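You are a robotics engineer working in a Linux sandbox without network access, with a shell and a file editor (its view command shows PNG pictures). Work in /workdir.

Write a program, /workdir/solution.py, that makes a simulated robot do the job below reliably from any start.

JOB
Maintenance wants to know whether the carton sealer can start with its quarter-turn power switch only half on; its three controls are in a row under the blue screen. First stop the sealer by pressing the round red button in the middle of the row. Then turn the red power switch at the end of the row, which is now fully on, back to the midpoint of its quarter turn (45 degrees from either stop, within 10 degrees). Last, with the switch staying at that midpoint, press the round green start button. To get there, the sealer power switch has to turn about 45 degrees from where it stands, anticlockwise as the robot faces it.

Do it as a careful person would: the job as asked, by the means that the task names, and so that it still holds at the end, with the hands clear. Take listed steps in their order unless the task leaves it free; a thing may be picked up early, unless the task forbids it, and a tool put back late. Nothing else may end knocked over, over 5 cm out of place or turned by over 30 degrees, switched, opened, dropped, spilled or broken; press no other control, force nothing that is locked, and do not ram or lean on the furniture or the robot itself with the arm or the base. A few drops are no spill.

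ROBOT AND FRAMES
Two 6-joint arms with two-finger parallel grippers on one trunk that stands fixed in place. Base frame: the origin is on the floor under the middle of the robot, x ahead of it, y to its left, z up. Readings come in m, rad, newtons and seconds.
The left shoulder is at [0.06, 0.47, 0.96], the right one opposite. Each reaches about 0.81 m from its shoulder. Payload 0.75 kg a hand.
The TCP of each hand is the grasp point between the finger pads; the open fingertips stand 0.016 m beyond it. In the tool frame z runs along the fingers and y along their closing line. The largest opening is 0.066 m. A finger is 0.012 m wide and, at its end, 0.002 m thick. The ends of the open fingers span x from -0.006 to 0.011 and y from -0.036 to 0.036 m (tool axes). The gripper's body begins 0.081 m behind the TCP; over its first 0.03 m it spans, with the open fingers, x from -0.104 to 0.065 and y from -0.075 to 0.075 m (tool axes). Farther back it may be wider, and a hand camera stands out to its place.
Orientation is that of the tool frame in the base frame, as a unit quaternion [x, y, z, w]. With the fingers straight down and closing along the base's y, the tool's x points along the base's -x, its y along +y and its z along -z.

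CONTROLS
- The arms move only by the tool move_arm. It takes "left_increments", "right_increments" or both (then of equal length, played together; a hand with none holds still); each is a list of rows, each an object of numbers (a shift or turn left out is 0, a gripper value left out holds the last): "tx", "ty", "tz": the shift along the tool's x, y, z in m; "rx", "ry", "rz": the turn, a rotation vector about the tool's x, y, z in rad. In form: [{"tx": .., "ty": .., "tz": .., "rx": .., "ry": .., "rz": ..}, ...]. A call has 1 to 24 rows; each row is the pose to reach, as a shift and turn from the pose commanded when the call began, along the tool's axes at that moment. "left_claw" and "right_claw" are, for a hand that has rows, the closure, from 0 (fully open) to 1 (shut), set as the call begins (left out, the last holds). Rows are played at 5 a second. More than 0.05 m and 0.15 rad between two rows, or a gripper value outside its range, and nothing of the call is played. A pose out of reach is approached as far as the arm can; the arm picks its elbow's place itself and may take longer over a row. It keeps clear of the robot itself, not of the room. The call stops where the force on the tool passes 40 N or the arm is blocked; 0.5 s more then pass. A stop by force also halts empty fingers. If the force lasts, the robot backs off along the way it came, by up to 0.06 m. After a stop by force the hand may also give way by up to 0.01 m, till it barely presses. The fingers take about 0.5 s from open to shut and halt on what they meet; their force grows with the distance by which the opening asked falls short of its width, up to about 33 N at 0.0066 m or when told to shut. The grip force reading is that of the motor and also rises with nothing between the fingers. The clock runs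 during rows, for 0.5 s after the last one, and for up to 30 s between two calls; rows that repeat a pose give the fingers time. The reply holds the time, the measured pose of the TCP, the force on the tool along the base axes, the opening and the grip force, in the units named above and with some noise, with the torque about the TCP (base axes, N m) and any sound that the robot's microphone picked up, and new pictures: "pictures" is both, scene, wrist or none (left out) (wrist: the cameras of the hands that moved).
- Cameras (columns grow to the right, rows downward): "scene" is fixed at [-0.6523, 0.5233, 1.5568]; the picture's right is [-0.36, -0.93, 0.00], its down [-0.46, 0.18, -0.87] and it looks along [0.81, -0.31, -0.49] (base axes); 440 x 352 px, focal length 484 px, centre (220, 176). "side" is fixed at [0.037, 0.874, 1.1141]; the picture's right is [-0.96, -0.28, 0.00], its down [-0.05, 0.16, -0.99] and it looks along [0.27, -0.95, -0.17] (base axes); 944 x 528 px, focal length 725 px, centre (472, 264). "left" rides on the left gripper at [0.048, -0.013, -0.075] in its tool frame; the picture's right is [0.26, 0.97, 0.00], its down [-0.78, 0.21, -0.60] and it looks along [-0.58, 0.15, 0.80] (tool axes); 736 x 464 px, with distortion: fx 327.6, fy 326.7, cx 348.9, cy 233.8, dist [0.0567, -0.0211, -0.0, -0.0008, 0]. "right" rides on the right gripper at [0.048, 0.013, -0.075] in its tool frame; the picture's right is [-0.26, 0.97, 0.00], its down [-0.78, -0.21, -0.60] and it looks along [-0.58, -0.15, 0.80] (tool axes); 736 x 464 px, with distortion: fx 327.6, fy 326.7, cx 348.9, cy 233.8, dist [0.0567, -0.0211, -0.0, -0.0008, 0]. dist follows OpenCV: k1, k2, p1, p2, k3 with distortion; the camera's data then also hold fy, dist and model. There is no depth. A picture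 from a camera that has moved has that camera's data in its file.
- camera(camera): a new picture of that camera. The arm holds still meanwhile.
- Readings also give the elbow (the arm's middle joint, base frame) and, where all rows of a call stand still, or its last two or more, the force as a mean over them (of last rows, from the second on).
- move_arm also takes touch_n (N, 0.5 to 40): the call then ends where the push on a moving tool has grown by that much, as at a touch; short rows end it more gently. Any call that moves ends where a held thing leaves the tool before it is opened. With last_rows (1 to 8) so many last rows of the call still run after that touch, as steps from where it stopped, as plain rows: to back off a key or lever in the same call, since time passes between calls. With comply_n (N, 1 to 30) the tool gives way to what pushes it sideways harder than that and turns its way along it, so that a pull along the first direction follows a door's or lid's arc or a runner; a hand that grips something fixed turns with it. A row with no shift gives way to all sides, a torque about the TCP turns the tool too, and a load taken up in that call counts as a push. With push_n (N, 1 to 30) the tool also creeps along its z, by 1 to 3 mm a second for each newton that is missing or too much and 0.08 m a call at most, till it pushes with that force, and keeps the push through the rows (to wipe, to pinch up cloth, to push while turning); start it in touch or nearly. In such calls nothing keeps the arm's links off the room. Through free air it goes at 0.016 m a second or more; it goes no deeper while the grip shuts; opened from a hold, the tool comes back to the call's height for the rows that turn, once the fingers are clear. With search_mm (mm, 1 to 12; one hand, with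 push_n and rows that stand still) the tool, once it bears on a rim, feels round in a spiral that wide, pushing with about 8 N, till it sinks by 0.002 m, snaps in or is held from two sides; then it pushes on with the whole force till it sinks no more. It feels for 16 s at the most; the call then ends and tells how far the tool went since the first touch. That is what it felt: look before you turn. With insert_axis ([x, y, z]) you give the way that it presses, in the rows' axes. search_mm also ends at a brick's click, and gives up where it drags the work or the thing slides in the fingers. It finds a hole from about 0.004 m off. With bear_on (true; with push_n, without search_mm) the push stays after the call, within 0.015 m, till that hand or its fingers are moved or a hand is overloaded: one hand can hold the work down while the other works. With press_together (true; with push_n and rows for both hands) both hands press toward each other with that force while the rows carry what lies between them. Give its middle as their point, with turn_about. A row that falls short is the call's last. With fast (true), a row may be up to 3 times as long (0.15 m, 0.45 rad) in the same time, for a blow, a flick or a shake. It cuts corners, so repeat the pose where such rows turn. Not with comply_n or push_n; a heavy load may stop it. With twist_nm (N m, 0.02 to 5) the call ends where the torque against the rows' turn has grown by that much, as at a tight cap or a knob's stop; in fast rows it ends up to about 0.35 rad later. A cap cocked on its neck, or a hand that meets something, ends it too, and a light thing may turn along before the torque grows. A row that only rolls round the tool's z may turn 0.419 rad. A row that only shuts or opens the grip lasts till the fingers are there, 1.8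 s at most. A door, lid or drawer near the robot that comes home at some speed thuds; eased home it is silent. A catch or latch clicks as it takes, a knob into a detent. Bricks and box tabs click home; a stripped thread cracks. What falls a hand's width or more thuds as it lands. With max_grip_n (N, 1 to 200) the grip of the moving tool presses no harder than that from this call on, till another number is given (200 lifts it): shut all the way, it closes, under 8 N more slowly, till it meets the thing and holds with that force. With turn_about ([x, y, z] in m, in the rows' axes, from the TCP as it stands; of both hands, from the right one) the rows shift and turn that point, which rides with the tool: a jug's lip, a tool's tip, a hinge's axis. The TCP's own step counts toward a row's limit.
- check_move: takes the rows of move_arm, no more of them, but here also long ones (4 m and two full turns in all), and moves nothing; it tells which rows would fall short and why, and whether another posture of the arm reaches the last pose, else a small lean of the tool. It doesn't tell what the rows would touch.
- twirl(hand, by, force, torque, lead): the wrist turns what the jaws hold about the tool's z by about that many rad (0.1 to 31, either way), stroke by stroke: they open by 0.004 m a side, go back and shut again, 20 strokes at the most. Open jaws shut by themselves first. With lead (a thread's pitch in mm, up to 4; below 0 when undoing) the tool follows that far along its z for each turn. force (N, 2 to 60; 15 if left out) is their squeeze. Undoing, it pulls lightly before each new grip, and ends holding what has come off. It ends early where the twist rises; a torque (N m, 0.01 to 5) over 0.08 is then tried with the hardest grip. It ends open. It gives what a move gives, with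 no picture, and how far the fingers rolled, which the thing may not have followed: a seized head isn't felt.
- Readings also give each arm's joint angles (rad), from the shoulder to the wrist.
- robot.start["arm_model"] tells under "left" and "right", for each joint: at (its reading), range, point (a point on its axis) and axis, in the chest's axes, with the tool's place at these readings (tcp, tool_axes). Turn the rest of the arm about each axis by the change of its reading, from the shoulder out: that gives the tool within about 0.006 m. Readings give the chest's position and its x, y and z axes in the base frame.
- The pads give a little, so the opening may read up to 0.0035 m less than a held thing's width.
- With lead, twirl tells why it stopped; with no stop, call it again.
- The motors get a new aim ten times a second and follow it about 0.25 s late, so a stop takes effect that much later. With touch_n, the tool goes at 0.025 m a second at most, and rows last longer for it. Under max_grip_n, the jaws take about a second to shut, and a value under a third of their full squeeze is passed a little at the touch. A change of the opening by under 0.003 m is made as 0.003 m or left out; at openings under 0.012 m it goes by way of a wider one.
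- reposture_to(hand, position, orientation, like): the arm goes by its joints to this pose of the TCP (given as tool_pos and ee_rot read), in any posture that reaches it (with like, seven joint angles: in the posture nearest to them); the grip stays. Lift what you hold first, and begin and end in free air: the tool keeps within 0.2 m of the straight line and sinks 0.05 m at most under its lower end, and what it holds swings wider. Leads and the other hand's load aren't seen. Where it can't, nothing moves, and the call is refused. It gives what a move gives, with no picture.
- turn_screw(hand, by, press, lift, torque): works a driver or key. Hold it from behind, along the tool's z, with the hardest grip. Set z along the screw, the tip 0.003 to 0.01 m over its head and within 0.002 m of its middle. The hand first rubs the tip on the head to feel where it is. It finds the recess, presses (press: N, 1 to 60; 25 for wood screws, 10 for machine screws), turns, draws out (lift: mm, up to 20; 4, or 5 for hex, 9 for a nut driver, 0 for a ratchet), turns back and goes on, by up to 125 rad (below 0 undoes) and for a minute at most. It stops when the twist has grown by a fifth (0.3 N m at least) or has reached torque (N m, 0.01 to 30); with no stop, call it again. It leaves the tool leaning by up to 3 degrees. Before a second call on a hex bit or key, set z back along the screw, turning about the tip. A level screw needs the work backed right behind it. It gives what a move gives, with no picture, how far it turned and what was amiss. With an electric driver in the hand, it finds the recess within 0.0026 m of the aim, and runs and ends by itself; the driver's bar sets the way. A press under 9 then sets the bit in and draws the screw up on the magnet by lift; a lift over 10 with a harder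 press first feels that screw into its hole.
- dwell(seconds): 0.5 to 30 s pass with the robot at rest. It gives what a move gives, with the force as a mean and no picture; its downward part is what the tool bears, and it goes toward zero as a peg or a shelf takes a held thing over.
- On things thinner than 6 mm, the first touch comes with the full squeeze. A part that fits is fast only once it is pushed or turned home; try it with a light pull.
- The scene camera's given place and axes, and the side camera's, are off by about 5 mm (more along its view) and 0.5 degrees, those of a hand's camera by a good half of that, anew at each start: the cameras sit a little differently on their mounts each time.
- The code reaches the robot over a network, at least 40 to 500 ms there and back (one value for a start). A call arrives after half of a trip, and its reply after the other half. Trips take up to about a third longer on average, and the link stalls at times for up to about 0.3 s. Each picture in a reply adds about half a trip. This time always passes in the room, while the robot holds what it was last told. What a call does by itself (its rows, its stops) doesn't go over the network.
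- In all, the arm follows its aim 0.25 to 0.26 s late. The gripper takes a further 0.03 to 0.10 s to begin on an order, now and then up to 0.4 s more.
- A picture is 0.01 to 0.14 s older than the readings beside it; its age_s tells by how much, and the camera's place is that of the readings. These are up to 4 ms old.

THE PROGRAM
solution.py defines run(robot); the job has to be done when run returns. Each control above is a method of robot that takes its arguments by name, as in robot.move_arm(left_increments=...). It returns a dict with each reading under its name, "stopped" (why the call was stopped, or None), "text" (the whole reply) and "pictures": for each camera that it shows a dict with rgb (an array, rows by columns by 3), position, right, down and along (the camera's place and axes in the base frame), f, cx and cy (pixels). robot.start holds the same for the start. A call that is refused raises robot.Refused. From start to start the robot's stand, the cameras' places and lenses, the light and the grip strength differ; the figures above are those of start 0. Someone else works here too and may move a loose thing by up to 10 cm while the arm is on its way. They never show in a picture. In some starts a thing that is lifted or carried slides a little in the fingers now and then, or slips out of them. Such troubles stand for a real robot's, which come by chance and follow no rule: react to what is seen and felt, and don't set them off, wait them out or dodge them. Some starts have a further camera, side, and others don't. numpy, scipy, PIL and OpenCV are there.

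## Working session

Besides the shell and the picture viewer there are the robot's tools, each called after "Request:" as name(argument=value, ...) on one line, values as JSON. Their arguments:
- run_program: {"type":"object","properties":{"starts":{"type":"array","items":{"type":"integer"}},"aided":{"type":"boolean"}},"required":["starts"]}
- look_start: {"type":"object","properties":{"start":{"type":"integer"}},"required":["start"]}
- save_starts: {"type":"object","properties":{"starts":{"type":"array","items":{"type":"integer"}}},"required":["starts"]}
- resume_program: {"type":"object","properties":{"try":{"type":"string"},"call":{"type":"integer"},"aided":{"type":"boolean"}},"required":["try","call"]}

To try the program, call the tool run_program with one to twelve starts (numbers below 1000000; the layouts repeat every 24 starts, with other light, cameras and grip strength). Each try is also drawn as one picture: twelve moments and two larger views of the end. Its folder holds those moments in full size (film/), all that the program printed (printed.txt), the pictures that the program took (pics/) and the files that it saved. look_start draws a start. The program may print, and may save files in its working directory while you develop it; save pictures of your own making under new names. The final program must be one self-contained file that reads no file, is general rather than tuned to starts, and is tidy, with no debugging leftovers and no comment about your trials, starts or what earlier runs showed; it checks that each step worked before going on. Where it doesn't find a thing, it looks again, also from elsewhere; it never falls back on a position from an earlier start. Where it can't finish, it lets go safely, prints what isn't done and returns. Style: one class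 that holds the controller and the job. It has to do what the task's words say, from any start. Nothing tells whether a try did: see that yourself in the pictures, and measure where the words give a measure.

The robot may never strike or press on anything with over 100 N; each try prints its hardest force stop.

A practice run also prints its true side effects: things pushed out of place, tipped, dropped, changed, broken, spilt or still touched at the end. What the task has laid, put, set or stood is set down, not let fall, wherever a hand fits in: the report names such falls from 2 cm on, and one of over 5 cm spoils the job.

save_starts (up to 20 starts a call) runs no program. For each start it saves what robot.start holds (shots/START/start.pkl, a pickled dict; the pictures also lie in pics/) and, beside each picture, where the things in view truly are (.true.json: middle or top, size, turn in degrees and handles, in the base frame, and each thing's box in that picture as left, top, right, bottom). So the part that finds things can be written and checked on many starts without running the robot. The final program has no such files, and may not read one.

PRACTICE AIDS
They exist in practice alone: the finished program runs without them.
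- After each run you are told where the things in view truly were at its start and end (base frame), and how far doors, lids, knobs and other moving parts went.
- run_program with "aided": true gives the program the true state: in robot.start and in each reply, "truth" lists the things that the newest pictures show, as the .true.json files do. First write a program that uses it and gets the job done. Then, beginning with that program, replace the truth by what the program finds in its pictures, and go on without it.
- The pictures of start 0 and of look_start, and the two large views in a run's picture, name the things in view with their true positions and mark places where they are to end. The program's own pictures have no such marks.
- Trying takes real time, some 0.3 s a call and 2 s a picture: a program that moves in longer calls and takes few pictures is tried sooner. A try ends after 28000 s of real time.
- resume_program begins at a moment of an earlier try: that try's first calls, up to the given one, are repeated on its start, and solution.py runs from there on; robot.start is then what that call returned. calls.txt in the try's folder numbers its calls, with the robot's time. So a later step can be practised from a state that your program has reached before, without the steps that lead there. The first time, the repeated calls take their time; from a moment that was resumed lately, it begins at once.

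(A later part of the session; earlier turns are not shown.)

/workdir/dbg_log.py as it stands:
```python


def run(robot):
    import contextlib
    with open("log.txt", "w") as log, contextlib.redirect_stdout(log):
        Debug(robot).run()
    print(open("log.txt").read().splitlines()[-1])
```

Request:
run_program(starts=[101,202,303,404,505,607,709,811,913,1016,1118,1220])

```text
start 101: the program ran to its end; ended at 127 s after 99 calls; force stops 0; side effects: none; picture: runs/022_start101/film.png
truly, at the start (base frame, m): sealer stop button middle [0.409, 0.065, 0.885], slid to -0.0 (shut 0.0, open 0.004); sealer power switch middle [0.405, -0.042, 0.885], turned to 90.0 degrees (shut 0.0, open 90.0); sealer start button middle [0.409, 0.168, 0.885], slid to -0.0 (shut 0.0, open 0.004)
truly, at the end (base frame, m): sealer stop button middle [0.409, 0.065, 0.885], slid to -0.0 (shut 0.0, open 0.004); sealer power switch middle [0.405, -0.042, 0.885], turned to 45.5 degrees (shut 0.0, open 90.0); sealer start button middle [0.409, 0.168, 0.885], slid to -0.0 (shut 0.0, open 0.004)
truly, parts that move: sealer stop button slides from 0 (shut) to 4 (open) mm: -0 at the start, -0 to 4 on the way, -0 at the end; sealer power switch turns from 0 (shut) to 90 (open) degrees: 90 at the start, 45.5 to 90 on the way, 45.5 at the end; sealer start button slides from 0 (shut) to 4 (open) mm: -0 at the start, -0 to 4 on the way, -0 at the end
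The stop button clicked.
The switch stands 44.6 degrees back from fully on.
The start button clicked.
The switch stands 44.6 degrees back from fully on.
Done: sealer stopped, power switch half on, START pressed.

start 202: the program ran to its end; ended at 107 s after 88 calls; force stops 0; side effects: none; picture: runs/022_start202/film.png
truly, at the start (base frame, m): sealer stop button middle [0.309, 0.315, 0.885], slid to -0.0 (shut 0.0, open 0.004); sealer power switch middle [0.305, 0.208, 0.885], turned to 90.0 degrees (shut 0.0, open 90.0); sealer start button middle [0.309, 0.418, 0.885], slid to -0.0 (shut 0.0, open 0.004)
truly, at the end (base frame, m): sealer stop button middle [0.309, 0.315, 0.885], slid to -0.0 (shut 0.0, open 0.004); sealer power switch middle [0.305, 0.208, 0.885], turned to 44.5 degrees (shut 0.0, open 90.0); sealer start button middle [0.309, 0.418, 0.885], slid to -0.0 (shut 0.0, open 0.004)
truly, parts that move: sealer stop button slides from 0 (shut) to 4 (open) mm: -0 at the start, -0 to 4 on the way, -0 at the end; sealer power switch turns from 0 (shut) to 90 (open) degrees: 90 at the start, 44.5 to 90 on the way, 44.5 at the end; sealer start button slides from 0 (shut) to 4 (open) mm: -0 at the start, -0 to 4 on the way, -0 at the end
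The stop button clicked.
The switch stands 45.2 degrees back from fully on.
The start button clicked.
The switch stands 45.5 degrees back from fully on.
Done: sealer stopped, power switch half on, START pressed.

start 303: the program ran to its end; ended at 121 s after 91 calls; force stops 0; side effects: none; picture: runs/022_start303/film.png
truly, at the start (base frame, m): sealer stop button middle [0.309, 0.315, 0.885], slid to -0.0 (shut 0.0, open 0.004); sealer power switch middle [0.305, 0.208, 0.885], turned to 90.0 degrees (shut 0.0, open 90.0); sealer start button middle [0.309, 0.418, 0.885], slid to -0.0 (shut 0.0, open 0.004)
truly, at the end (base frame, m): sealer stop button middle [0.309, 0.315, 0.885], slid to -0.0 (shut 0.0, open 0.004); sealer power switch middle [0.305, 0.208, 0.885], turned to 45.3 degrees (shut 0.0, open 90.0); sealer start button middle [0.309, 0.418, 0.885], slid to -0.0 (shut 0.0, open 0.004)
truly, parts that move: sealer stop button slides from 0 (shut) to 4 (open) mm: -0 at the start, -0 to 4 on the way, -0 at the end; sealer power switch turns from 0 (shut) to 90 (open) degrees: 90 at the start, 45.3 to 90 on the way, 45.3 at the end; sealer start button slides from 0 (shut) to 4 (open) mm: -0 at the start, -0 to 4 on the way, -0 at the end
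The stop button clicked.
The switch stands 44.7 degrees back from fully on.
The start button clicked.
The switch stands 44.9 degrees back from fully on.
Done: sealer stopped, power switch half on, START pressed.

start 404: the program ran to its end; ended at 131 s after 91 calls; force stops 0; side effects: none; picture: runs/022_start404/film.png
truly, at the start (base frame, m): sealer stop button middle [0.477, -0.031, 0.885], slid to -0.0 (shut 0.0, open 0.004); sealer power switch middle [0.398, -0.104, 0.885], turned to 90.0 degrees (shut 0.0, open 90.0); sealer start button middle [0.549, 0.042, 0.885], slid to -0.0 (shut 0.0, open 0.004)
truly, at the end (base frame, m): sealer stop button middle [0.477, -0.032, 0.885], slid to 0.0012 (shut 0.0, open 0.004); sealer power switch middle [0.398, -0.104, 0.885], turned to 44.5 degrees (shut 0.0, open 90.0); sealer start button middle [0.549, 0.042, 0.885], slid to -0.0 (shut 0.0, open 0.004)
truly, parts that move: sealer stop button slides from 0 (shut) to 4 (open) mm: -0 at the start, -0 to 4 on the way, 1.2 at the end; sealer power switch turns from 0 (shut) to 90 (open) degrees: 90 at the start, 44.5 to 90 on the way, 44.5 at the end; sealer start button slides from 0 (shut) to 4 (open) mm: -0 at the start, -0 to 4 on the way, -0 at the end
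The stop button clicked.
The switch stands 45.4 degrees back from fully on.
The start button clicked.
The switch stands 45.3 degrees back from fully on.
Done: sealer stopped, power switch half on, START pressed.

start 505: the program ran to its end; ended at 114 s after 88 calls; force stops 0; side effects: none; picture: runs/022_start505/film.png
truly, at the start (base frame, m): sealer stop button middle [0.309, 0.315, 0.885], slid to -0.0 (shut 0.0, open 0.004); sealer power switch middle [0.305, 0.208, 0.885], turned to 90.0 degrees (shut 0.0, open 90.0); sealer start button middle [0.309, 0.418, 0.885], slid to -0.0 (shut 0.0, open 0.004)
truly, at the end (base frame, m): sealer stop button middle [0.309, 0.315, 0.885], slid to -0.0 (shut 0.0, open 0.004); sealer power switch middle [0.305, 0.208, 0.885], turned to 44.3 degrees (shut 0.0, open 90.0); sealer start button middle [0.309, 0.418, 0.885], slid to -0.0 (shut 0.0, open 0.004)
truly, parts that move: sealer stop button slides from 0 (shut) to 4 (open) mm: -0 at the start, -0 to 4 on the way, -0 at the end; sealer power switch turns from 0 (shut) to 90 (open) degrees: 90 at the start, 44.3 to 90 on the way, 44.3 at the end; sealer start button slides from 0 (shut) to 4 (open) mm: -0 at the start, -0 to 4 on the way, -0 at the end
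The stop button clicked.
The switch stands 45.9 degrees back from fully on.
The start button clicked.
The switch stands 45.7 degrees back from fully on.
Done: sealer stopped, power switch half on, START pressed.

start 607: the program ran to its end; ended at 116 s after 92 calls; force stops 0; side effects: none; picture: runs/022_start607/film.png
truly, at the start (base frame, m): sealer stop button middle [0.309, 0.315, 0.885], slid to -0.0 (shut 0.0, open 0.004); sealer power switch middle [0.305, 0.208, 0.885], turned to 90.0 degrees (shut 0.0, open 90.0); sealer start button middle [0.309, 0.418, 0.885], slid to -0.0 (shut 0.0, open 0.004)
truly, at the end (base frame, m): sealer stop button middle [0.309, 0.315, 0.885], slid to -0.0 (shut 0.0, open 0.004); sealer power switch middle [0.305, 0.208, 0.885], turned to 44.6 degrees (shut 0.0, open 90.0); sealer start button middle [0.309, 0.418, 0.885], slid to -0.0 (shut 0.0, open 0.004)
truly, parts that move: sealer stop button slides from 0 (shut) to 4 (open) mm: -0 at the start, -0 to 4 on the way, -0 at the end; sealer power switch turns from 0 (shut) to 90 (open) degrees: 90 at the start, 44.6 to 90 on the way, 44.6 at the end; sealer start button slides from 0 (shut) to 4 (open) mm: -0 at the start, -0 to 4 on the way, -0 at the end
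The stop button clicked.
The switch stands 45.4 degrees back from fully on.
The start button clicked.
The switch stands 45.4 degrees back from fully on.
Done: sealer stopped, power switch half on, START pressed.

start 709: the program ran to its end; ended at 141 s after 94 calls; force stops 0; side effects: none; picture: runs/022_start709/film.png
truly, at the start (base frame, m): sealer stop button middle [0.309, 0.315, 0.885], slid to -0.0 (shut 0.0, open 0.004); sealer power switch middle [0.305, 0.208, 0.885], turned to 90.0 degrees (shut 0.0, open 90.0); sealer start button middle [0.309, 0.418, 0.885], slid to -0.0 (shut 0.0, open 0.004)
truly, at the end (base frame, m): sealer stop button middle [0.309, 0.315, 0.885], slid to -0.0 (shut 0.0, open 0.004); sealer power switch middle [0.305, 0.208, 0.885], turned to 44.2 degrees (shut 0.0, open 90.0); sealer start button middle [0.309, 0.418, 0.885], slid to -0.0 (shut 0.0, open 0.004)
truly, parts that move: sealer stop button slides from 0 (shut) to 4 (open) mm: -0 at the start, -0 to 4 on the way, -0 at the end; sealer power switch turns from 0 (shut) to 90 (open) degrees: 90 at the start, 44.2 to 90 on the way, 44.2 at the end; sealer start button slides from 0 (shut) to 4 (open) mm: -0 at the start, -0 to 4 on the way, -0 at the end
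The stop button clicked.
The switch stands 45.6 degrees back from fully on.
The start button clicked.
The switch stands 45.7 degrees back from fully on.
Done: sealer stopped, power switch half on, START pressed.

start 811: the program ran to its end; ended at 127 s after 97 calls; force stops 0; side effects: none; picture: runs/022_start811/film.png
truly, at the start (base frame, m): sealer stop button middle [0.409, 0.065, 0.885], slid to -0.0 (shut 0.0, open 0.004); sealer power switch middle [0.405, -0.042, 0.885], turned to 90.0 degrees (shut 0.0, open 90.0); sealer start button middle [0.409, 0.168, 0.885], slid to -0.0 (shut 0.0, open 0.004)
truly, at the end (base frame, m): sealer stop button middle [0.409, 0.065, 0.885], slid to -0.0 (shut 0.0, open 0.004); sealer power switch middle [0.405, -0.042, 0.885], turned to 45.0 degrees (shut 0.0, open 90.0); sealer start button middle [0.409, 0.168, 0.885], slid to -0.0 (shut 0.0, open 0.004)
truly, parts that move: sealer stop button slides from 0 (shut) to 4 (open) mm: -0 at the start, -0 to 4 on the way, -0 at the end; sealer power switch turns from 0 (shut) to 90 (open) degrees: 90 at the start, 45 to 90 on the way, 45 at the end; sealer start button slides from 0 (shut) to 4 (open) mm: -0 at the start, -0 to 4 on the way, -0 at the end
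The stop button clicked.
The switch stands 44.8 degrees back from fully on.
The start button clicked.
The switch stands 44.8 degrees back from fully on.
Done: sealer stopped, power switch half on, START pressed.

start 913: the program ran to its end; ended at 109 s after 91 calls; force stops 0; side effects: none; picture: runs/022_start913/film.png
truly, at the start (base frame, m): sealer stop button middle [0.309, 0.315, 0.885], slid to -0.0 (shut 0.0, open 0.004); sealer power switch middle [0.305, 0.208, 0.885], turned to 90.0 degrees (shut 0.0, open 90.0); sealer start button middle [0.309, 0.418, 0.885], slid to -0.0 (shut 0.0, open 0.004)
truly, at the end (base frame, m): sealer stop button middle [0.309, 0.315, 0.885], slid to -0.0 (shut 0.0, open 0.004); sealer power switch middle [0.305, 0.208, 0.885], turned to 44.7 degrees (shut 0.0, open 90.0); sealer start button middle [0.309, 0.418, 0.885], slid to -0.0 (shut 0.0, open 0.004)
truly, parts that move: sealer stop button slides from 0 (shut) to 4 (open) mm: -0 at the start, -0 to 4 on the way, -0 at the end; sealer power switch turns from 0 (shut) to 90 (open) degrees: 90 at the start, 44.7 to 90 on the way, 44.7 at the end; sealer start button slides from 0 (shut) to 4 (open) mm: -0 at the start, -0 to 4 on the way, -0 at the end
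The stop button clicked.
The switch stands 45.0 degrees back from fully on.
The start button clicked.
The switch stands 44.8 degrees back from fully on.
Done: sealer stopped, power switch half on, START pressed.

start 1016: the program ran to its end; ended at 131 s after 102 calls; force stops 0; side effects: none; picture: runs/022_start1016/film.png
truly, at the start (base frame, m): sealer stop button middle [0.409, 0.065, 0.885], slid to -0.0 (shut 0.0, open 0.004); sealer power switch middle [0.405, -0.042, 0.885], turned to 90.0 degrees (shut 0.0, open 90.0); sealer start button middle [0.409, 0.168, 0.885], slid to -0.0 (shut 0.0, open 0.004)
truly, at the end (base frame, m): sealer stop button middle [0.409, 0.065, 0.885], slid to -0.0 (shut 0.0, open 0.004); sealer power switch middle [0.405, -0.042, 0.885], turned to 45.7 degrees (shut 0.0, open 90.0); sealer start button middle [0.409, 0.168, 0.885], slid to -0.0 (shut 0.0, open 0.004)
truly, parts that move: sealer stop button slides from 0 (shut) to 4 (open) mm: -0 at the start, -0 to 4 on the way, -0 at the end; sealer power switch turns from 0 (shut) to 90 (open) degrees: 90 at the start, 45.7 to 90 on the way, 45.7 at the end; sealer start button slides from 0 (shut) to 4 (open) mm: -0 at the start, -0 to 4 on the way, -0 at the end
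The stop button clicked.
The switch stands 44.1 degrees back from fully on.
The start button clicked.
The switch stands 44.2 degrees back from fully on.
Done: sealer stopped, power switch half on, START pressed.

start 1118: the program ran to its end; ended at 118 s after 95 calls; force stops 0; side effects: none; picture: runs/022_start1118/film.png
truly, at the start (base frame, m): sealer stop button middle [0.409, 0.065, 0.885], slid to -0.0 (shut 0.0, open 0.004); sealer power switch middle [0.405, -0.042, 0.885], turned to 90.0 degrees (shut 0.0, open 90.0); sealer start button middle [0.409, 0.168, 0.885], slid to -0.0 (shut 0.0, open 0.004)
truly, at the end (base frame, m): sealer stop button middle [0.409, 0.065, 0.885], slid to -0.0 (shut 0.0, open 0.004); sealer power switch middle [0.405, -0.042, 0.885], turned to 44.8 degrees (shut 0.0, open 90.0); sealer start button middle [0.409, 0.168, 0.885], slid to -0.0 (shut 0.0, open 0.004)
truly, parts that move: sealer stop button slides from 0 (shut) to 4 (open) mm: -0 at the start, -0 to 4 on the way, -0 at the end; sealer power switch turns from 0 (shut) to 90 (open) degrees: 90 at the start, 44.8 to 90 on the way, 44.8 at the end; sealer start button slides from 0 (shut) to 4 (open) mm: -0 at the start, -0 to 4 on the way, -0 at the end
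The stop button clicked.
The switch stands 44.9 degrees back from fully on.
The start button clicked.
The switch stands 45.1 degrees back from fully on.
Done: sealer stopped, power switch half on, START pressed.

start 1220: the program ran to its end; ended at 104 s after 87 calls; force stops 0; side effects: none; picture: runs/022_start1220/film.png
truly, at the start (base frame, m): sealer stop button middle [0.477, -0.031, 0.885], slid to -0.0 (shut 0.0, open 0.004); sealer power switch middle [0.398, -0.104, 0.885], turned to 90.0 degrees (shut 0.0, open 90.0); sealer start button middle [0.549, 0.041, 0.885], slid to -0.0 (shut 0.0, open 0.004)
truly, at the end (base frame, m): sealer stop button middle [0.477, -0.031, 0.885], slid to -0.0 (shut 0.0, open 0.004); sealer power switch middle [0.398, -0.104, 0.885], turned to 44.8 degrees (shut 0.0, open 90.0); sealer start button middle [0.549, 0.041, 0.885], slid to -0.0 (shut 0.0, open 0.004)
truly, parts that move: sealer stop button slides from 0 (shut) to 4 (open) mm: -0 at the start, -0 to 4 on the way, -0 at the end; sealer power switch turns from 0 (shut) to 90 (open) degrees: 90 at the start, 44.8 to 90 on the way, 44.8 at the end; sealer start button slides from 0 (shut) to 4 (open) mm: -0 at the start, -0 to 4 on the way, -0 at the end
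The stop button clicked.
The switch stands 45.0 degrees back from fully on.
The start button clicked.
The switch stands 45.1 degrees back from fully on.
Done: sealer stopped, power switch half on, START pressed.
```

View /workdir/runs/022_start404/film.png

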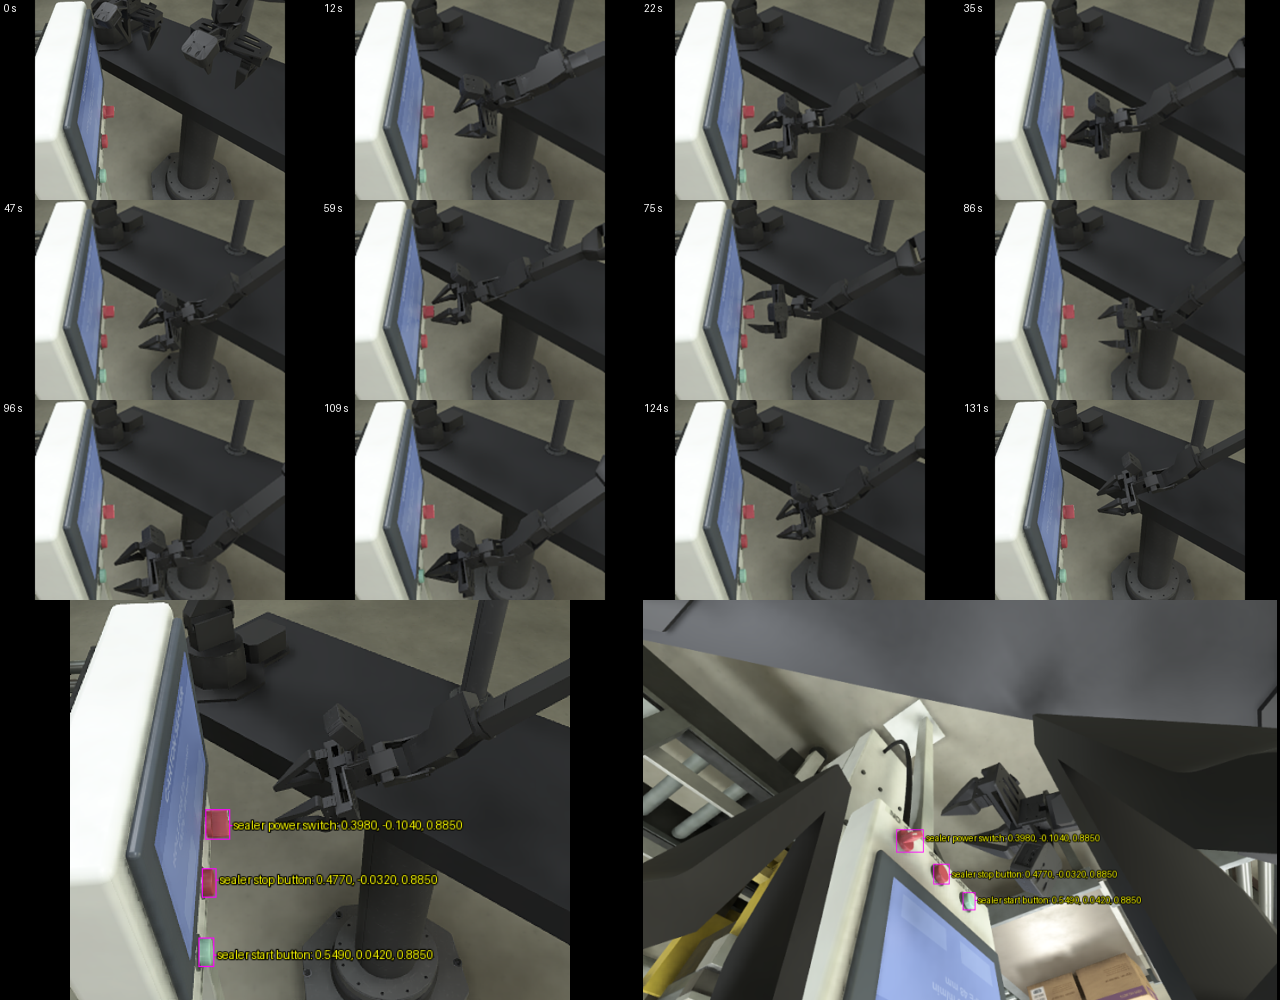

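```bash
cd /workdir && cat runs/022_start404/calls.txt | tr '\n' ';'; echo; ls runs/022_start404/pics runs/022_start404/film | tr '\n' ' '; cat runs/022_start404/printed.txt
```

```text
1 3.2 s reposture_to;2 4.3 s reposture_to;3 5.5 s reposture_to;4 5.9 s check_move;5 8.6 s reposture_to;6 10.2 s reposture_to;7 11.9 s reposture_to;8 13.6 s reposture_to;9 14.0 s camera;10 17.1 s move_arm;11 17.5 s camera;12 19.6 s move_arm;13 20.0 s camera;14 22.4 s move_arm;15 22.8 s camera;16 24.9 s move_arm;17 27.0 s move_arm;18 28.3 s move_arm;19 29.6 s move_arm;20 30.8 s move_arm;21 32.1 s move_arm;22 33.3 s move_arm;23 34.6 s move_arm;24 36.3 s move_arm;25 38.3 s move_arm;26 40.8 s move_arm;27 42.9 s move_arm;28 44.8 s move_arm;29 45.1 s check_move;30 47.2 s reposture_to;31 48.7 s reposture_to;32 49.9 s reposture_to;33 50.2 s camera;34 52.3 s move_arm;35 52.7 s camera;36 53.4 s camera;37 56.0 s move_arm;38 56.3 s camera;39 58.7 s move_arm;40 59.1 s camera;41 61.2 s move_arm;42 61.5 s camera;43 63.5 s move_arm;44 63.9 s camera;45 66.6 s move_arm;46 66.9 s camera;47 69.5 s move_arm;48 69.8 s camera;49 72.4 s move_arm;50 72.8 s camera;51 74.9 s move_arm;52 76.5 s move_arm;53 78.4 s move_arm;54 80.4 s move_arm;55 82.5 s move_arm;56 82.8 s camera;57 83.5 s check_move;58 85.7 s reposture_to;59 87.1 s reposture_to;60 88.3 s reposture_to;61 88.6 s camera;62 91.0 s move_arm;63 91.3 s camera;64 93.5 s move_arm;65 93.8 s camera;66 96.2 s move_arm;67 96.5 s camera;68 98.6 s move_arm;69 98.9 s camera;70 100.9 s move_arm;71 103.0 s move_arm;72 104.2 s move_arm;73 105.4 s move_arm;74 106.7 s move_arm;75 107.9 s move_arm;76 109.1 s move_arm;77 110.8 s move_arm;78 112.7 s move_arm;79 114.5 s move_arm;80 116.6 s move_arm;81 118.5 s move_arm;82 118.8 s check_move;83 121.2 s reposture_to;84 122.6 s reposture_to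;85 124.0 s reposture_to;86 125.2 s reposture_to;87 125.6 s camera;88 127.8 s move_arm;89 128.2 s camera;90 130.7 s move_arm;91 131.0 s camera;
runs/022_start404/film: 00_0s.png 01_12s.png 02_22s.png 03_35s.png 04_47s.png 05_59s.png 06_75s.png 07_86s.png 08_96s.png 09_109s.png 10_124s.png 11_131s.png  runs/022_start404/pics: 000_left.json 000_left.png 000_right.json 000_right.png 000_scene.json 000_scene.png 000_side.json 000_side.png 011_left.json 011_left.png 014_left.json 014_left.png 016_left.json 016_left.png 019_left.json 019_left.png 041_left.json 041_left.png 044_left.json 044_left.png 045_left.json 045_left.png 047_left.json 047_left.png 050_left.json 050_left.png 052_left.json 052_left.png 054_left.json 054_left.png 057_left.json 057_left.png 060_left.json 060_left.png 062_left.json 062_left.png 070_left.json 070_left.png 076_left.json 076_left.png 079_left.json 079_left.png 081_left.json 081_left.png 084_left.json 084_left.png 086_left.json 086_left.png 108_left.json 108_left.png 110_left.json 110_left.png 113_left.json 113_left.png The stop button clicked.
The switch stands 45.4 degrees back from fully on.
The start button clicked.
The switch stands 45.3 degrees back from fully on.
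Done: sealer stopped, power switch half on, START pressed.
```

```bash
cd /workdir && cat > solution.py <<'EOF'
def run(robot):
    print(robot.start["text"])
    print(robot.dwell(seconds=1)["text"])
EOF
python3 - <<'EOF'
from PIL import Image
ims=[Image.open(f'runs/022_start404/pics/{n}_left.png').convert('RGB') for n in ('016','019','041','113')]
W,H=ims[0].size
m=Image.new('RGB',(2*W,2*H))
for i,im in enumerate(ims): m.paste(im,((i%2)*W,(i//2)*H))
m.save('view_404.png')
EOF
```

```text
(no output)
```

Request:
resume_program(try="022_start404", call=28)

```text
start 404: the program ran to its end; ended at 47 s after 1 calls; force stops 0; side effects: none; picture: runs/023_start404/film.png
truly, at the start (base frame, m): sealer stop button middle [0.477, -0.031, 0.885], slid to -0.0 (shut 0.0, open 0.004); sealer power switch middle [0.398, -0.104, 0.885], turned to 90.0 degrees (shut 0.0, open 90.0); sealer start button middle [0.549, 0.042, 0.885], slid to -0.0 (shut 0.0, open 0.004)
truly, at the end (base frame, m): sealer stop button middle [0.477, -0.032, 0.885], slid to 0.0012 (shut 0.0, open 0.004); sealer power switch middle [0.398, -0.104, 0.885], turned to 90.0 degrees (shut 0.0, open 90.0); sealer start button middle [0.549, 0.042, 0.885], slid to -0.0 (shut 0.0, open 0.004)
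truly, parts that move: sealer stop button slides from 0 (shut) to 4 (open) mm: -0 at the start, -0 to 4 on the way, 1.2 at the end; sealer power switch turns from 0 (shut) to 90 (open) degrees: 90 at the start, 90 to 90 on the way, 90 at the end; sealer start button slides from 0 (shut) to 4 (open) mm: -0 at the start, -0 to -0 on the way, -0 at the end
clock: 44.8
left_tool_pos: [0.4145, 0.0081, 0.9179]
left_ee_rot: [0.313, 0.746, -0.26, 0.528]
left_contact_force: [8.1, -10.6, -6.7]
left_mean force: [8.19, -9.94, -7.65]
left_wrist_torque: [0.29, 0.3, -0.03]
left_finger_gap: 0.0661
left_gripper_force: 0.1
left_joint angles: [0.946, 0.471, 0.0, 1.925, 0.178, -0.518, -0.068]
left_elbow: [0.1711, 0.3161, 1.2001]
right_tool_pos: [0.1129, -0.1122, 1.1742]
right_ee_rot: [-0.204, 0.979, 0.007, 0.001]
right_contact_force: [0.8, 4.8, 2.3]
right_mean force: [1.0, 5.41, 2.26]
right_wrist_torque: [-0.08, -0.01, -0.01]
right_finger_gap: 0.0661
right_gripper_force: 0.2
right_joint angles: [1.421, 0.082, 0.0, 1.079, 0.005, 1.967, 1.011]
right_elbow: [0.0721, -0.387, 1.2541]
left joints allow a turn about the tool's z of: [2.967, -3.142]
chest position: [-0.0, 0.0, 0.96]
chest axes: [[1.0, 0.0, 0.0], [0.0, 1.0, 0.0], [0.0, 0.0, 1.0]]
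clock: 46.6
left_tool_pos: [0.4146, 0.0085, 0.9181]
left_ee_rot: [0.312, 0.746, -0.258, 0.528]
left_contact_force: [5.2, -7.1, -9.8]
left_mean force: [6.74, -8.05, -8.7]
left_wrist_torque: [-0.25, -0.32, 0.01]
left_finger_gap: 0.0661
left_gripper_force: 0.0
left_joint angles: [0.946, 0.471, 0.0, 1.925, 0.183, -0.517, -0.073]
left_elbow: [0.171, 0.317, 1.2002]
right_tool_pos: [0.1129, -0.1123, 1.1744]
right_ee_rot: [-0.204, 0.979, 0.007, 0.001]
right_contact_force: [-0.1, 4.7, 1.7]
right_mean force: [0.84, 4.98, 2.02]
right_wrist_torque: [-0.05, -0.01, 0.01]
right_finger_gap: 0.0661
right_gripper_force: 0.1
right_joint angles: [1.421, 0.08, 0.0, 1.079, 0.005, 1.967, 1.011]
right_elbow: [0.0721, -0.387, 1.2541]
chest position: [-0.0, 0.0, 0.96]
chest axes: [[1.0, 0.0, 0.0], [0.0, 1.0, 0.0], [0.0, 0.0, 1.0]]
```

View /workdir/view_404.png

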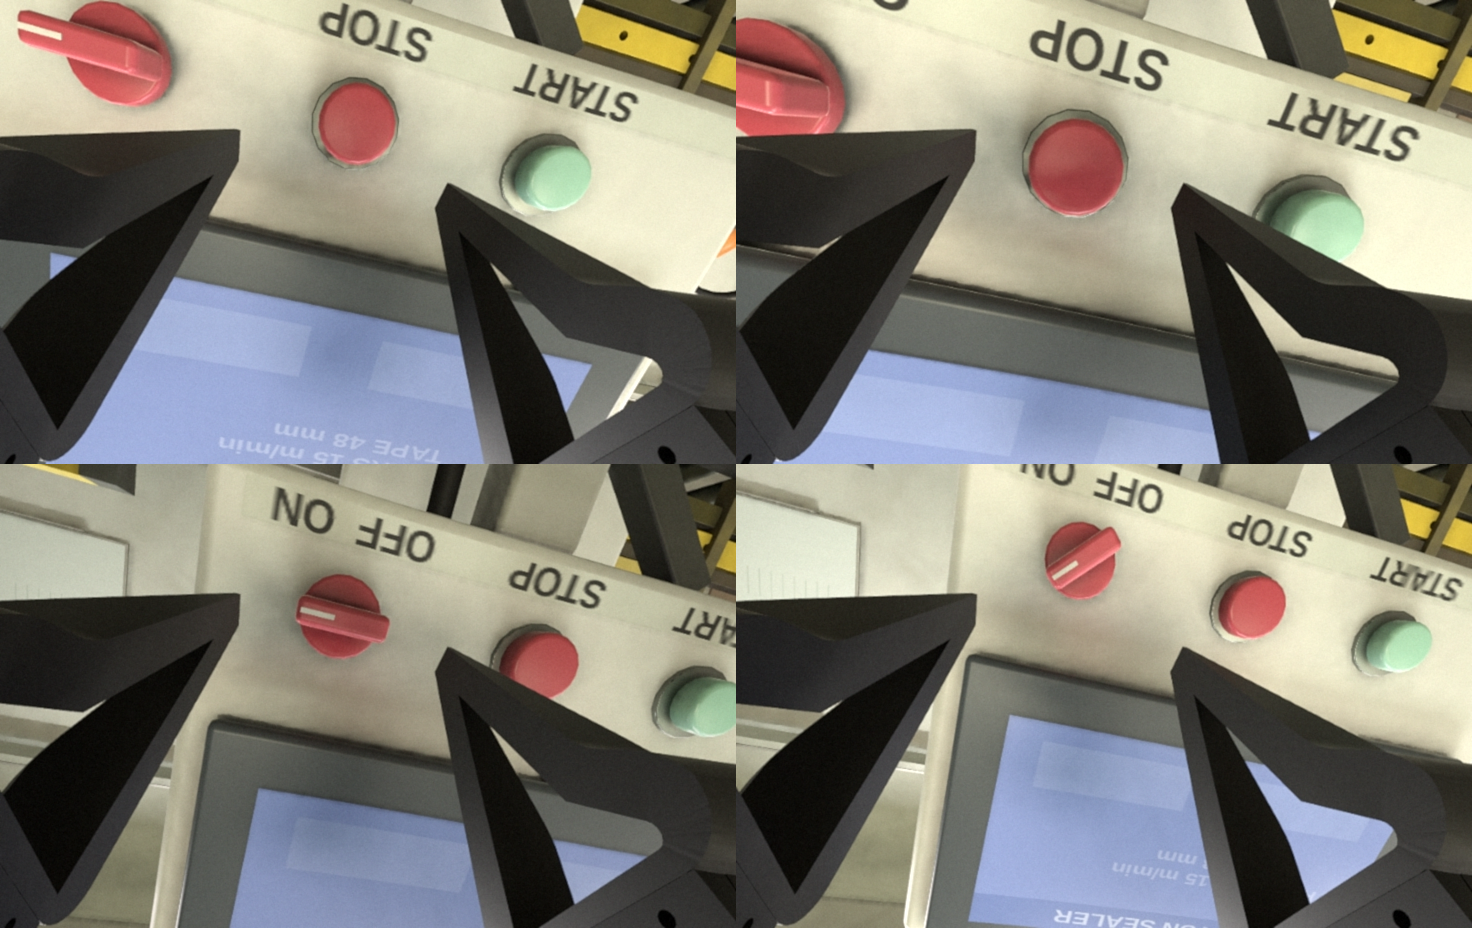

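```bash
cd /workdir && cat > solution.py <<'EOF'
import numpy as np
def run(robot):
    def mv(rows, **k):
        s = robot.move_arm(left_increments=rows, **k)
        print(np.round(s["left_tool_pos"], 4), s["left_contact_force"], s["stopped"], [l for l in s["text"].splitlines() if "heard" in l])
        return s
    mv([{}] * 3, left_claw=1.0)
    mv([{"tz": z} for z in (0.01, 0.02, 0.03, 0.04, 0.048, 0.048)])
    extra = None
    for i in range(20):
        s = mv([{"tz": 0.0015}] * 2)
        if "click" in s["text"] and extra is None:
            extra = 2
        elif extra is not None:
            extra -= 1
            if extra == 0:
                break
    mv([{"tz": -0.045}, {"tz": -0.06}, {"tz": -0.06}])
    robot.dwell(seconds=1)
EOF
```

```text
(no output)
```

Request:
resume_program(try="022_start404", call=28)

```text
start 404: the program ran to its end; ended at 78 s after 24 calls; force stops 2, the hardest at 40 N; side effects: none; picture: runs/024_start404/film.png
truly, at the start (base frame, m): sealer stop button middle [0.477, -0.031, 0.885], slid to -0.0 (shut 0.0, open 0.004); sealer power switch middle [0.398, -0.104, 0.885], turned to 90.0 degrees (shut 0.0, open 90.0); sealer start button middle [0.549, 0.042, 0.885], slid to -0.0 (shut 0.0, open 0.004)
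truly, at the end (base frame, m): sealer stop button middle [0.477, -0.031, 0.885], slid to -0.0 (shut 0.0, open 0.004); sealer power switch middle [0.398, -0.104, 0.885], turned to 90.0 degrees (shut 0.0, open 90.0); sealer start button middle [0.549, 0.042, 0.885], slid to -0.0 (shut 0.0, open 0.004)
truly, parts that move: sealer stop button slides from 0 (shut) to 4 (open) mm: -0 at the start, -0 to 1.2 on the way, -0 at the end; sealer power switch turns from 0 (shut) to 90 (open) degrees: 90 at the start, 90 to 90 on the way, 90 at the end; sealer start button slides from 0 (shut) to 4 (open) mm: -0 at the start, -0 to -0 on the way, -0 at the end
[0.4133 0.0076 0.9183] [4.7, -8.4, -9.5] None []
[ 0.4436 -0.0266  0.9228] [-10.6, 11.4, 3.0] None []
[ 0.4448 -0.0278  0.9225] [-9.6, 12.4, 3.0] None []
[ 0.4453 -0.0283  0.9222] [-10.5, 11.1, 3.3] None []
[ 0.4466 -0.0297  0.9216] [-8.7, 12.8, 2.8] None []
[ 0.4468 -0.0301  0.9211] [-9.1, 11.9, 3.3] None []
[ 0.4478 -0.0317  0.9212] [-8.8, 12.5, 2.8] None []
[ 0.4492 -0.0331  0.9209] [-8.7, 11.8, 3.2] None []
[ 0.4501 -0.0342  0.9204] [-9.0, 12.7, 2.9] None []
[ 0.4506 -0.0351  0.9204] [-8.7, 11.6, 4.0] None []
[ 0.4517 -0.0366  0.9203] [-10.1, 13.0, 3.1] None []
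[ 0.4524 -0.0375  0.9206] [-8.8, 13.3, 4.0] None []
[ 0.4533 -0.0383  0.9206] [-8.7, 12.4, 5.0] None []
[ 0.454  -0.0394  0.9207] [-9.4, 13.5, 4.7] None []
[ 0.4553 -0.0412  0.9205] [-11.2, 11.5, 4.4] None []
[ 0.4557 -0.0414  0.9203] [-15.6, 18.0, 7.0] None []
[ 0.4562 -0.0418  0.9202] [-22.5, 26.9, 9.4] None []
[ 0.4558 -0.0422  0.9205] [-4.7, 6.2, 1.4] stopped in row 2 (left hand): the force on the tool passed its limit at 40 N (the readings are from after the stop); the commanded pose is now the measured one []
[ 0.4557 -0.0421  0.9205] [-9.1, 10.3, 1.9] None []
[ 0.4558 -0.0422  0.9205] [-16.1, 20.8, 4.1] None []
[ 0.4558 -0.0423  0.9205] [-20.9, 24.9, 6.5] None []
[ 0.4558 -0.0422  0.9206] [-4.8, 4.0, 1.1] stopped in row 2 (left hand): the force on the tool passed its limit at 40 N (the readings are from after the stop); the commanded pose is now the measured one []
[0.421  0.0014 0.9257] [10.0, -13.0, -6.3] None []
```

```bash
cd /workdir && cat > solution.py <<'EOF'
def run(robot):
    s = robot.start
    print(s["left_tool_pos"], s["left_contact_force"], [l for l in s["text"].splitlines() if "heard" in l])
EOF
```

```text
(no output)
```

Request:
resume_program(try="022_start404", call=23)

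```text
start 404: the program ran to its end; ended at 35 s after 0 calls; force stops 0; side effects: sealer stop is still touched; picture: runs/025_start404/film.png
truly, at the start (base frame, m): sealer stop button middle [0.477, -0.031, 0.885], slid to -0.0 (shut 0.0, open 0.004); sealer power switch middle [0.398, -0.104, 0.885], turned to 90.0 degrees (shut 0.0, open 90.0); sealer start button middle [0.549, 0.042, 0.885], slid to -0.0 (shut 0.0, open 0.004)
truly, at the end (base frame, m): sealer stop button middle [0.479, -0.034, 0.885], slid to 0.004 (shut 0.0, open 0.004); sealer power switch middle [0.398, -0.104, 0.885], turned to 90.0 degrees (shut 0.0, open 90.0); sealer start button middle [0.549, 0.042, 0.885], slid to -0.0 (shut 0.0, open 0.004)
truly, parts that move: sealer stop button slides from 0 (shut) to 4 (open) mm: -0 at the start, -0 to 4 on the way, 4 at the end; sealer power switch turns from 0 (shut) to 90 (open) degrees: 90 at the start, 90 to 90 on the way, 90 at the end; sealer start button slides from 0 (shut) to 4 (open) mm: -0 at the start, -0 to -0 on the way, -0 at the end
[0.4496, -0.0307, 0.8973] [-15.5, 19.8, 6.3] []
```

Request:
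resume_program(try="022_start404", call=24)

```text
start 404: the program ran to its end; ended at 36 s after 0 calls; force stops 0; side effects: none; picture: runs/026_start404/film.png
truly, at the start (base frame, m): sealer stop button middle [0.477, -0.031, 0.885], slid to -0.0 (shut 0.0, open 0.004); sealer power switch middle [0.398, -0.104, 0.885], turned to 90.0 degrees (shut 0.0, open 90.0); sealer start button middle [0.549, 0.042, 0.885], slid to -0.0 (shut 0.0, open 0.004)
truly, at the end (base frame, m): sealer stop button middle [0.477, -0.032, 0.885], slid to 0.0012 (shut 0.0, open 0.004); sealer power switch middle [0.398, -0.104, 0.885], turned to 90.0 degrees (shut 0.0, open 90.0); sealer start button middle [0.549, 0.042, 0.885], slid to -0.0 (shut 0.0, open 0.004)
truly, parts that move: sealer stop button slides from 0 (shut) to 4 (open) mm: -0 at the start, -0 to 4 on the way, 1.2 at the end; sealer power switch turns from 0 (shut) to 90 (open) degrees: 90 at the start, 90 to 90 on the way, 90 at the end; sealer start button slides from 0 (shut) to 4 (open) mm: -0 at the start, -0 to -0 on the way, -0 at the end
[0.4478, -0.0259, 0.8906] [7.3, -7.7, -0.9] []
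```

Request:
resume_program(try="022_start404", call=25)

```text
start 404: the program ran to its end; ended at 38 s after 0 calls; force stops 0; side effects: none; picture: runs/027_start404/film.png
truly, at the start (base frame, m): sealer stop button middle [0.477, -0.031, 0.885], slid to -0.0 (shut 0.0, open 0.004); sealer power switch middle [0.398, -0.104, 0.885], turned to 90.0 degrees (shut 0.0, open 90.0); sealer start button middle [0.549, 0.042, 0.885], slid to -0.0 (shut 0.0, open 0.004)
truly, at the end (base frame, m): sealer stop button middle [0.477, -0.032, 0.885], slid to 0.0012 (shut 0.0, open 0.004); sealer power switch middle [0.398, -0.104, 0.885], turned to 90.0 degrees (shut 0.0, open 90.0); sealer start button middle [0.549, 0.042, 0.885], slid to -0.0 (shut 0.0, open 0.004)
truly, parts that move: sealer stop button slides from 0 (shut) to 4 (open) mm: -0 at the start, -0 to 4 on the way, 1.2 at the end; sealer power switch turns from 0 (shut) to 90 (open) degrees: 90 at the start, 90 to 90 on the way, 90 at the end; sealer start button slides from 0 (shut) to 4 (open) mm: -0 at the start, -0 to -0 on the way, -0 at the end
[0.4412, -0.0211, 0.8807] [9.9, -13.2, -8.6] []
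```

```bash
cd /workdir && cat sealer.py dbg_tail.py dbg_log.py > solution.py
```

```text
(no output)
```

Request:
run_program(starts=[404])

```text
start 404: the program ran to its end; ended at 129 s after 88 calls; force stops 0; side effects: none; picture: runs/028_start404/film.png
truly, at the start (base frame, m): sealer stop button middle [0.477, -0.031, 0.885], slid to -0.0 (shut 0.0, open 0.004); sealer power switch middle [0.398, -0.104, 0.885], turned to 90.0 degrees (shut 0.0, open 90.0); sealer start button middle [0.549, 0.042, 0.885], slid to -0.0 (shut 0.0, open 0.004)
truly, at the end (base frame, m): sealer stop button middle [0.477, -0.031, 0.885], slid to -0.0 (shut 0.0, open 0.004); sealer power switch middle [0.398, -0.104, 0.885], turned to 44.9 degrees (shut 0.0, open 90.0); sealer start button middle [0.549, 0.042, 0.885], slid to -0.0 (shut 0.0, open 0.004)
truly, parts that move: sealer stop button slides from 0 (shut) to 4 (open) mm: -0 at the start, -0 to 4 on the way, -0 at the end; sealer power switch turns from 0 (shut) to 90 (open) degrees: 90 at the start, 44.9 to 90 on the way, 44.9 at the end; sealer start button slides from 0 (shut) to 4 (open) mm: -0 at the start, -0 to 4 on the way, -0 at the end
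Done: sealer stopped, power switch half on, START pressed.
```

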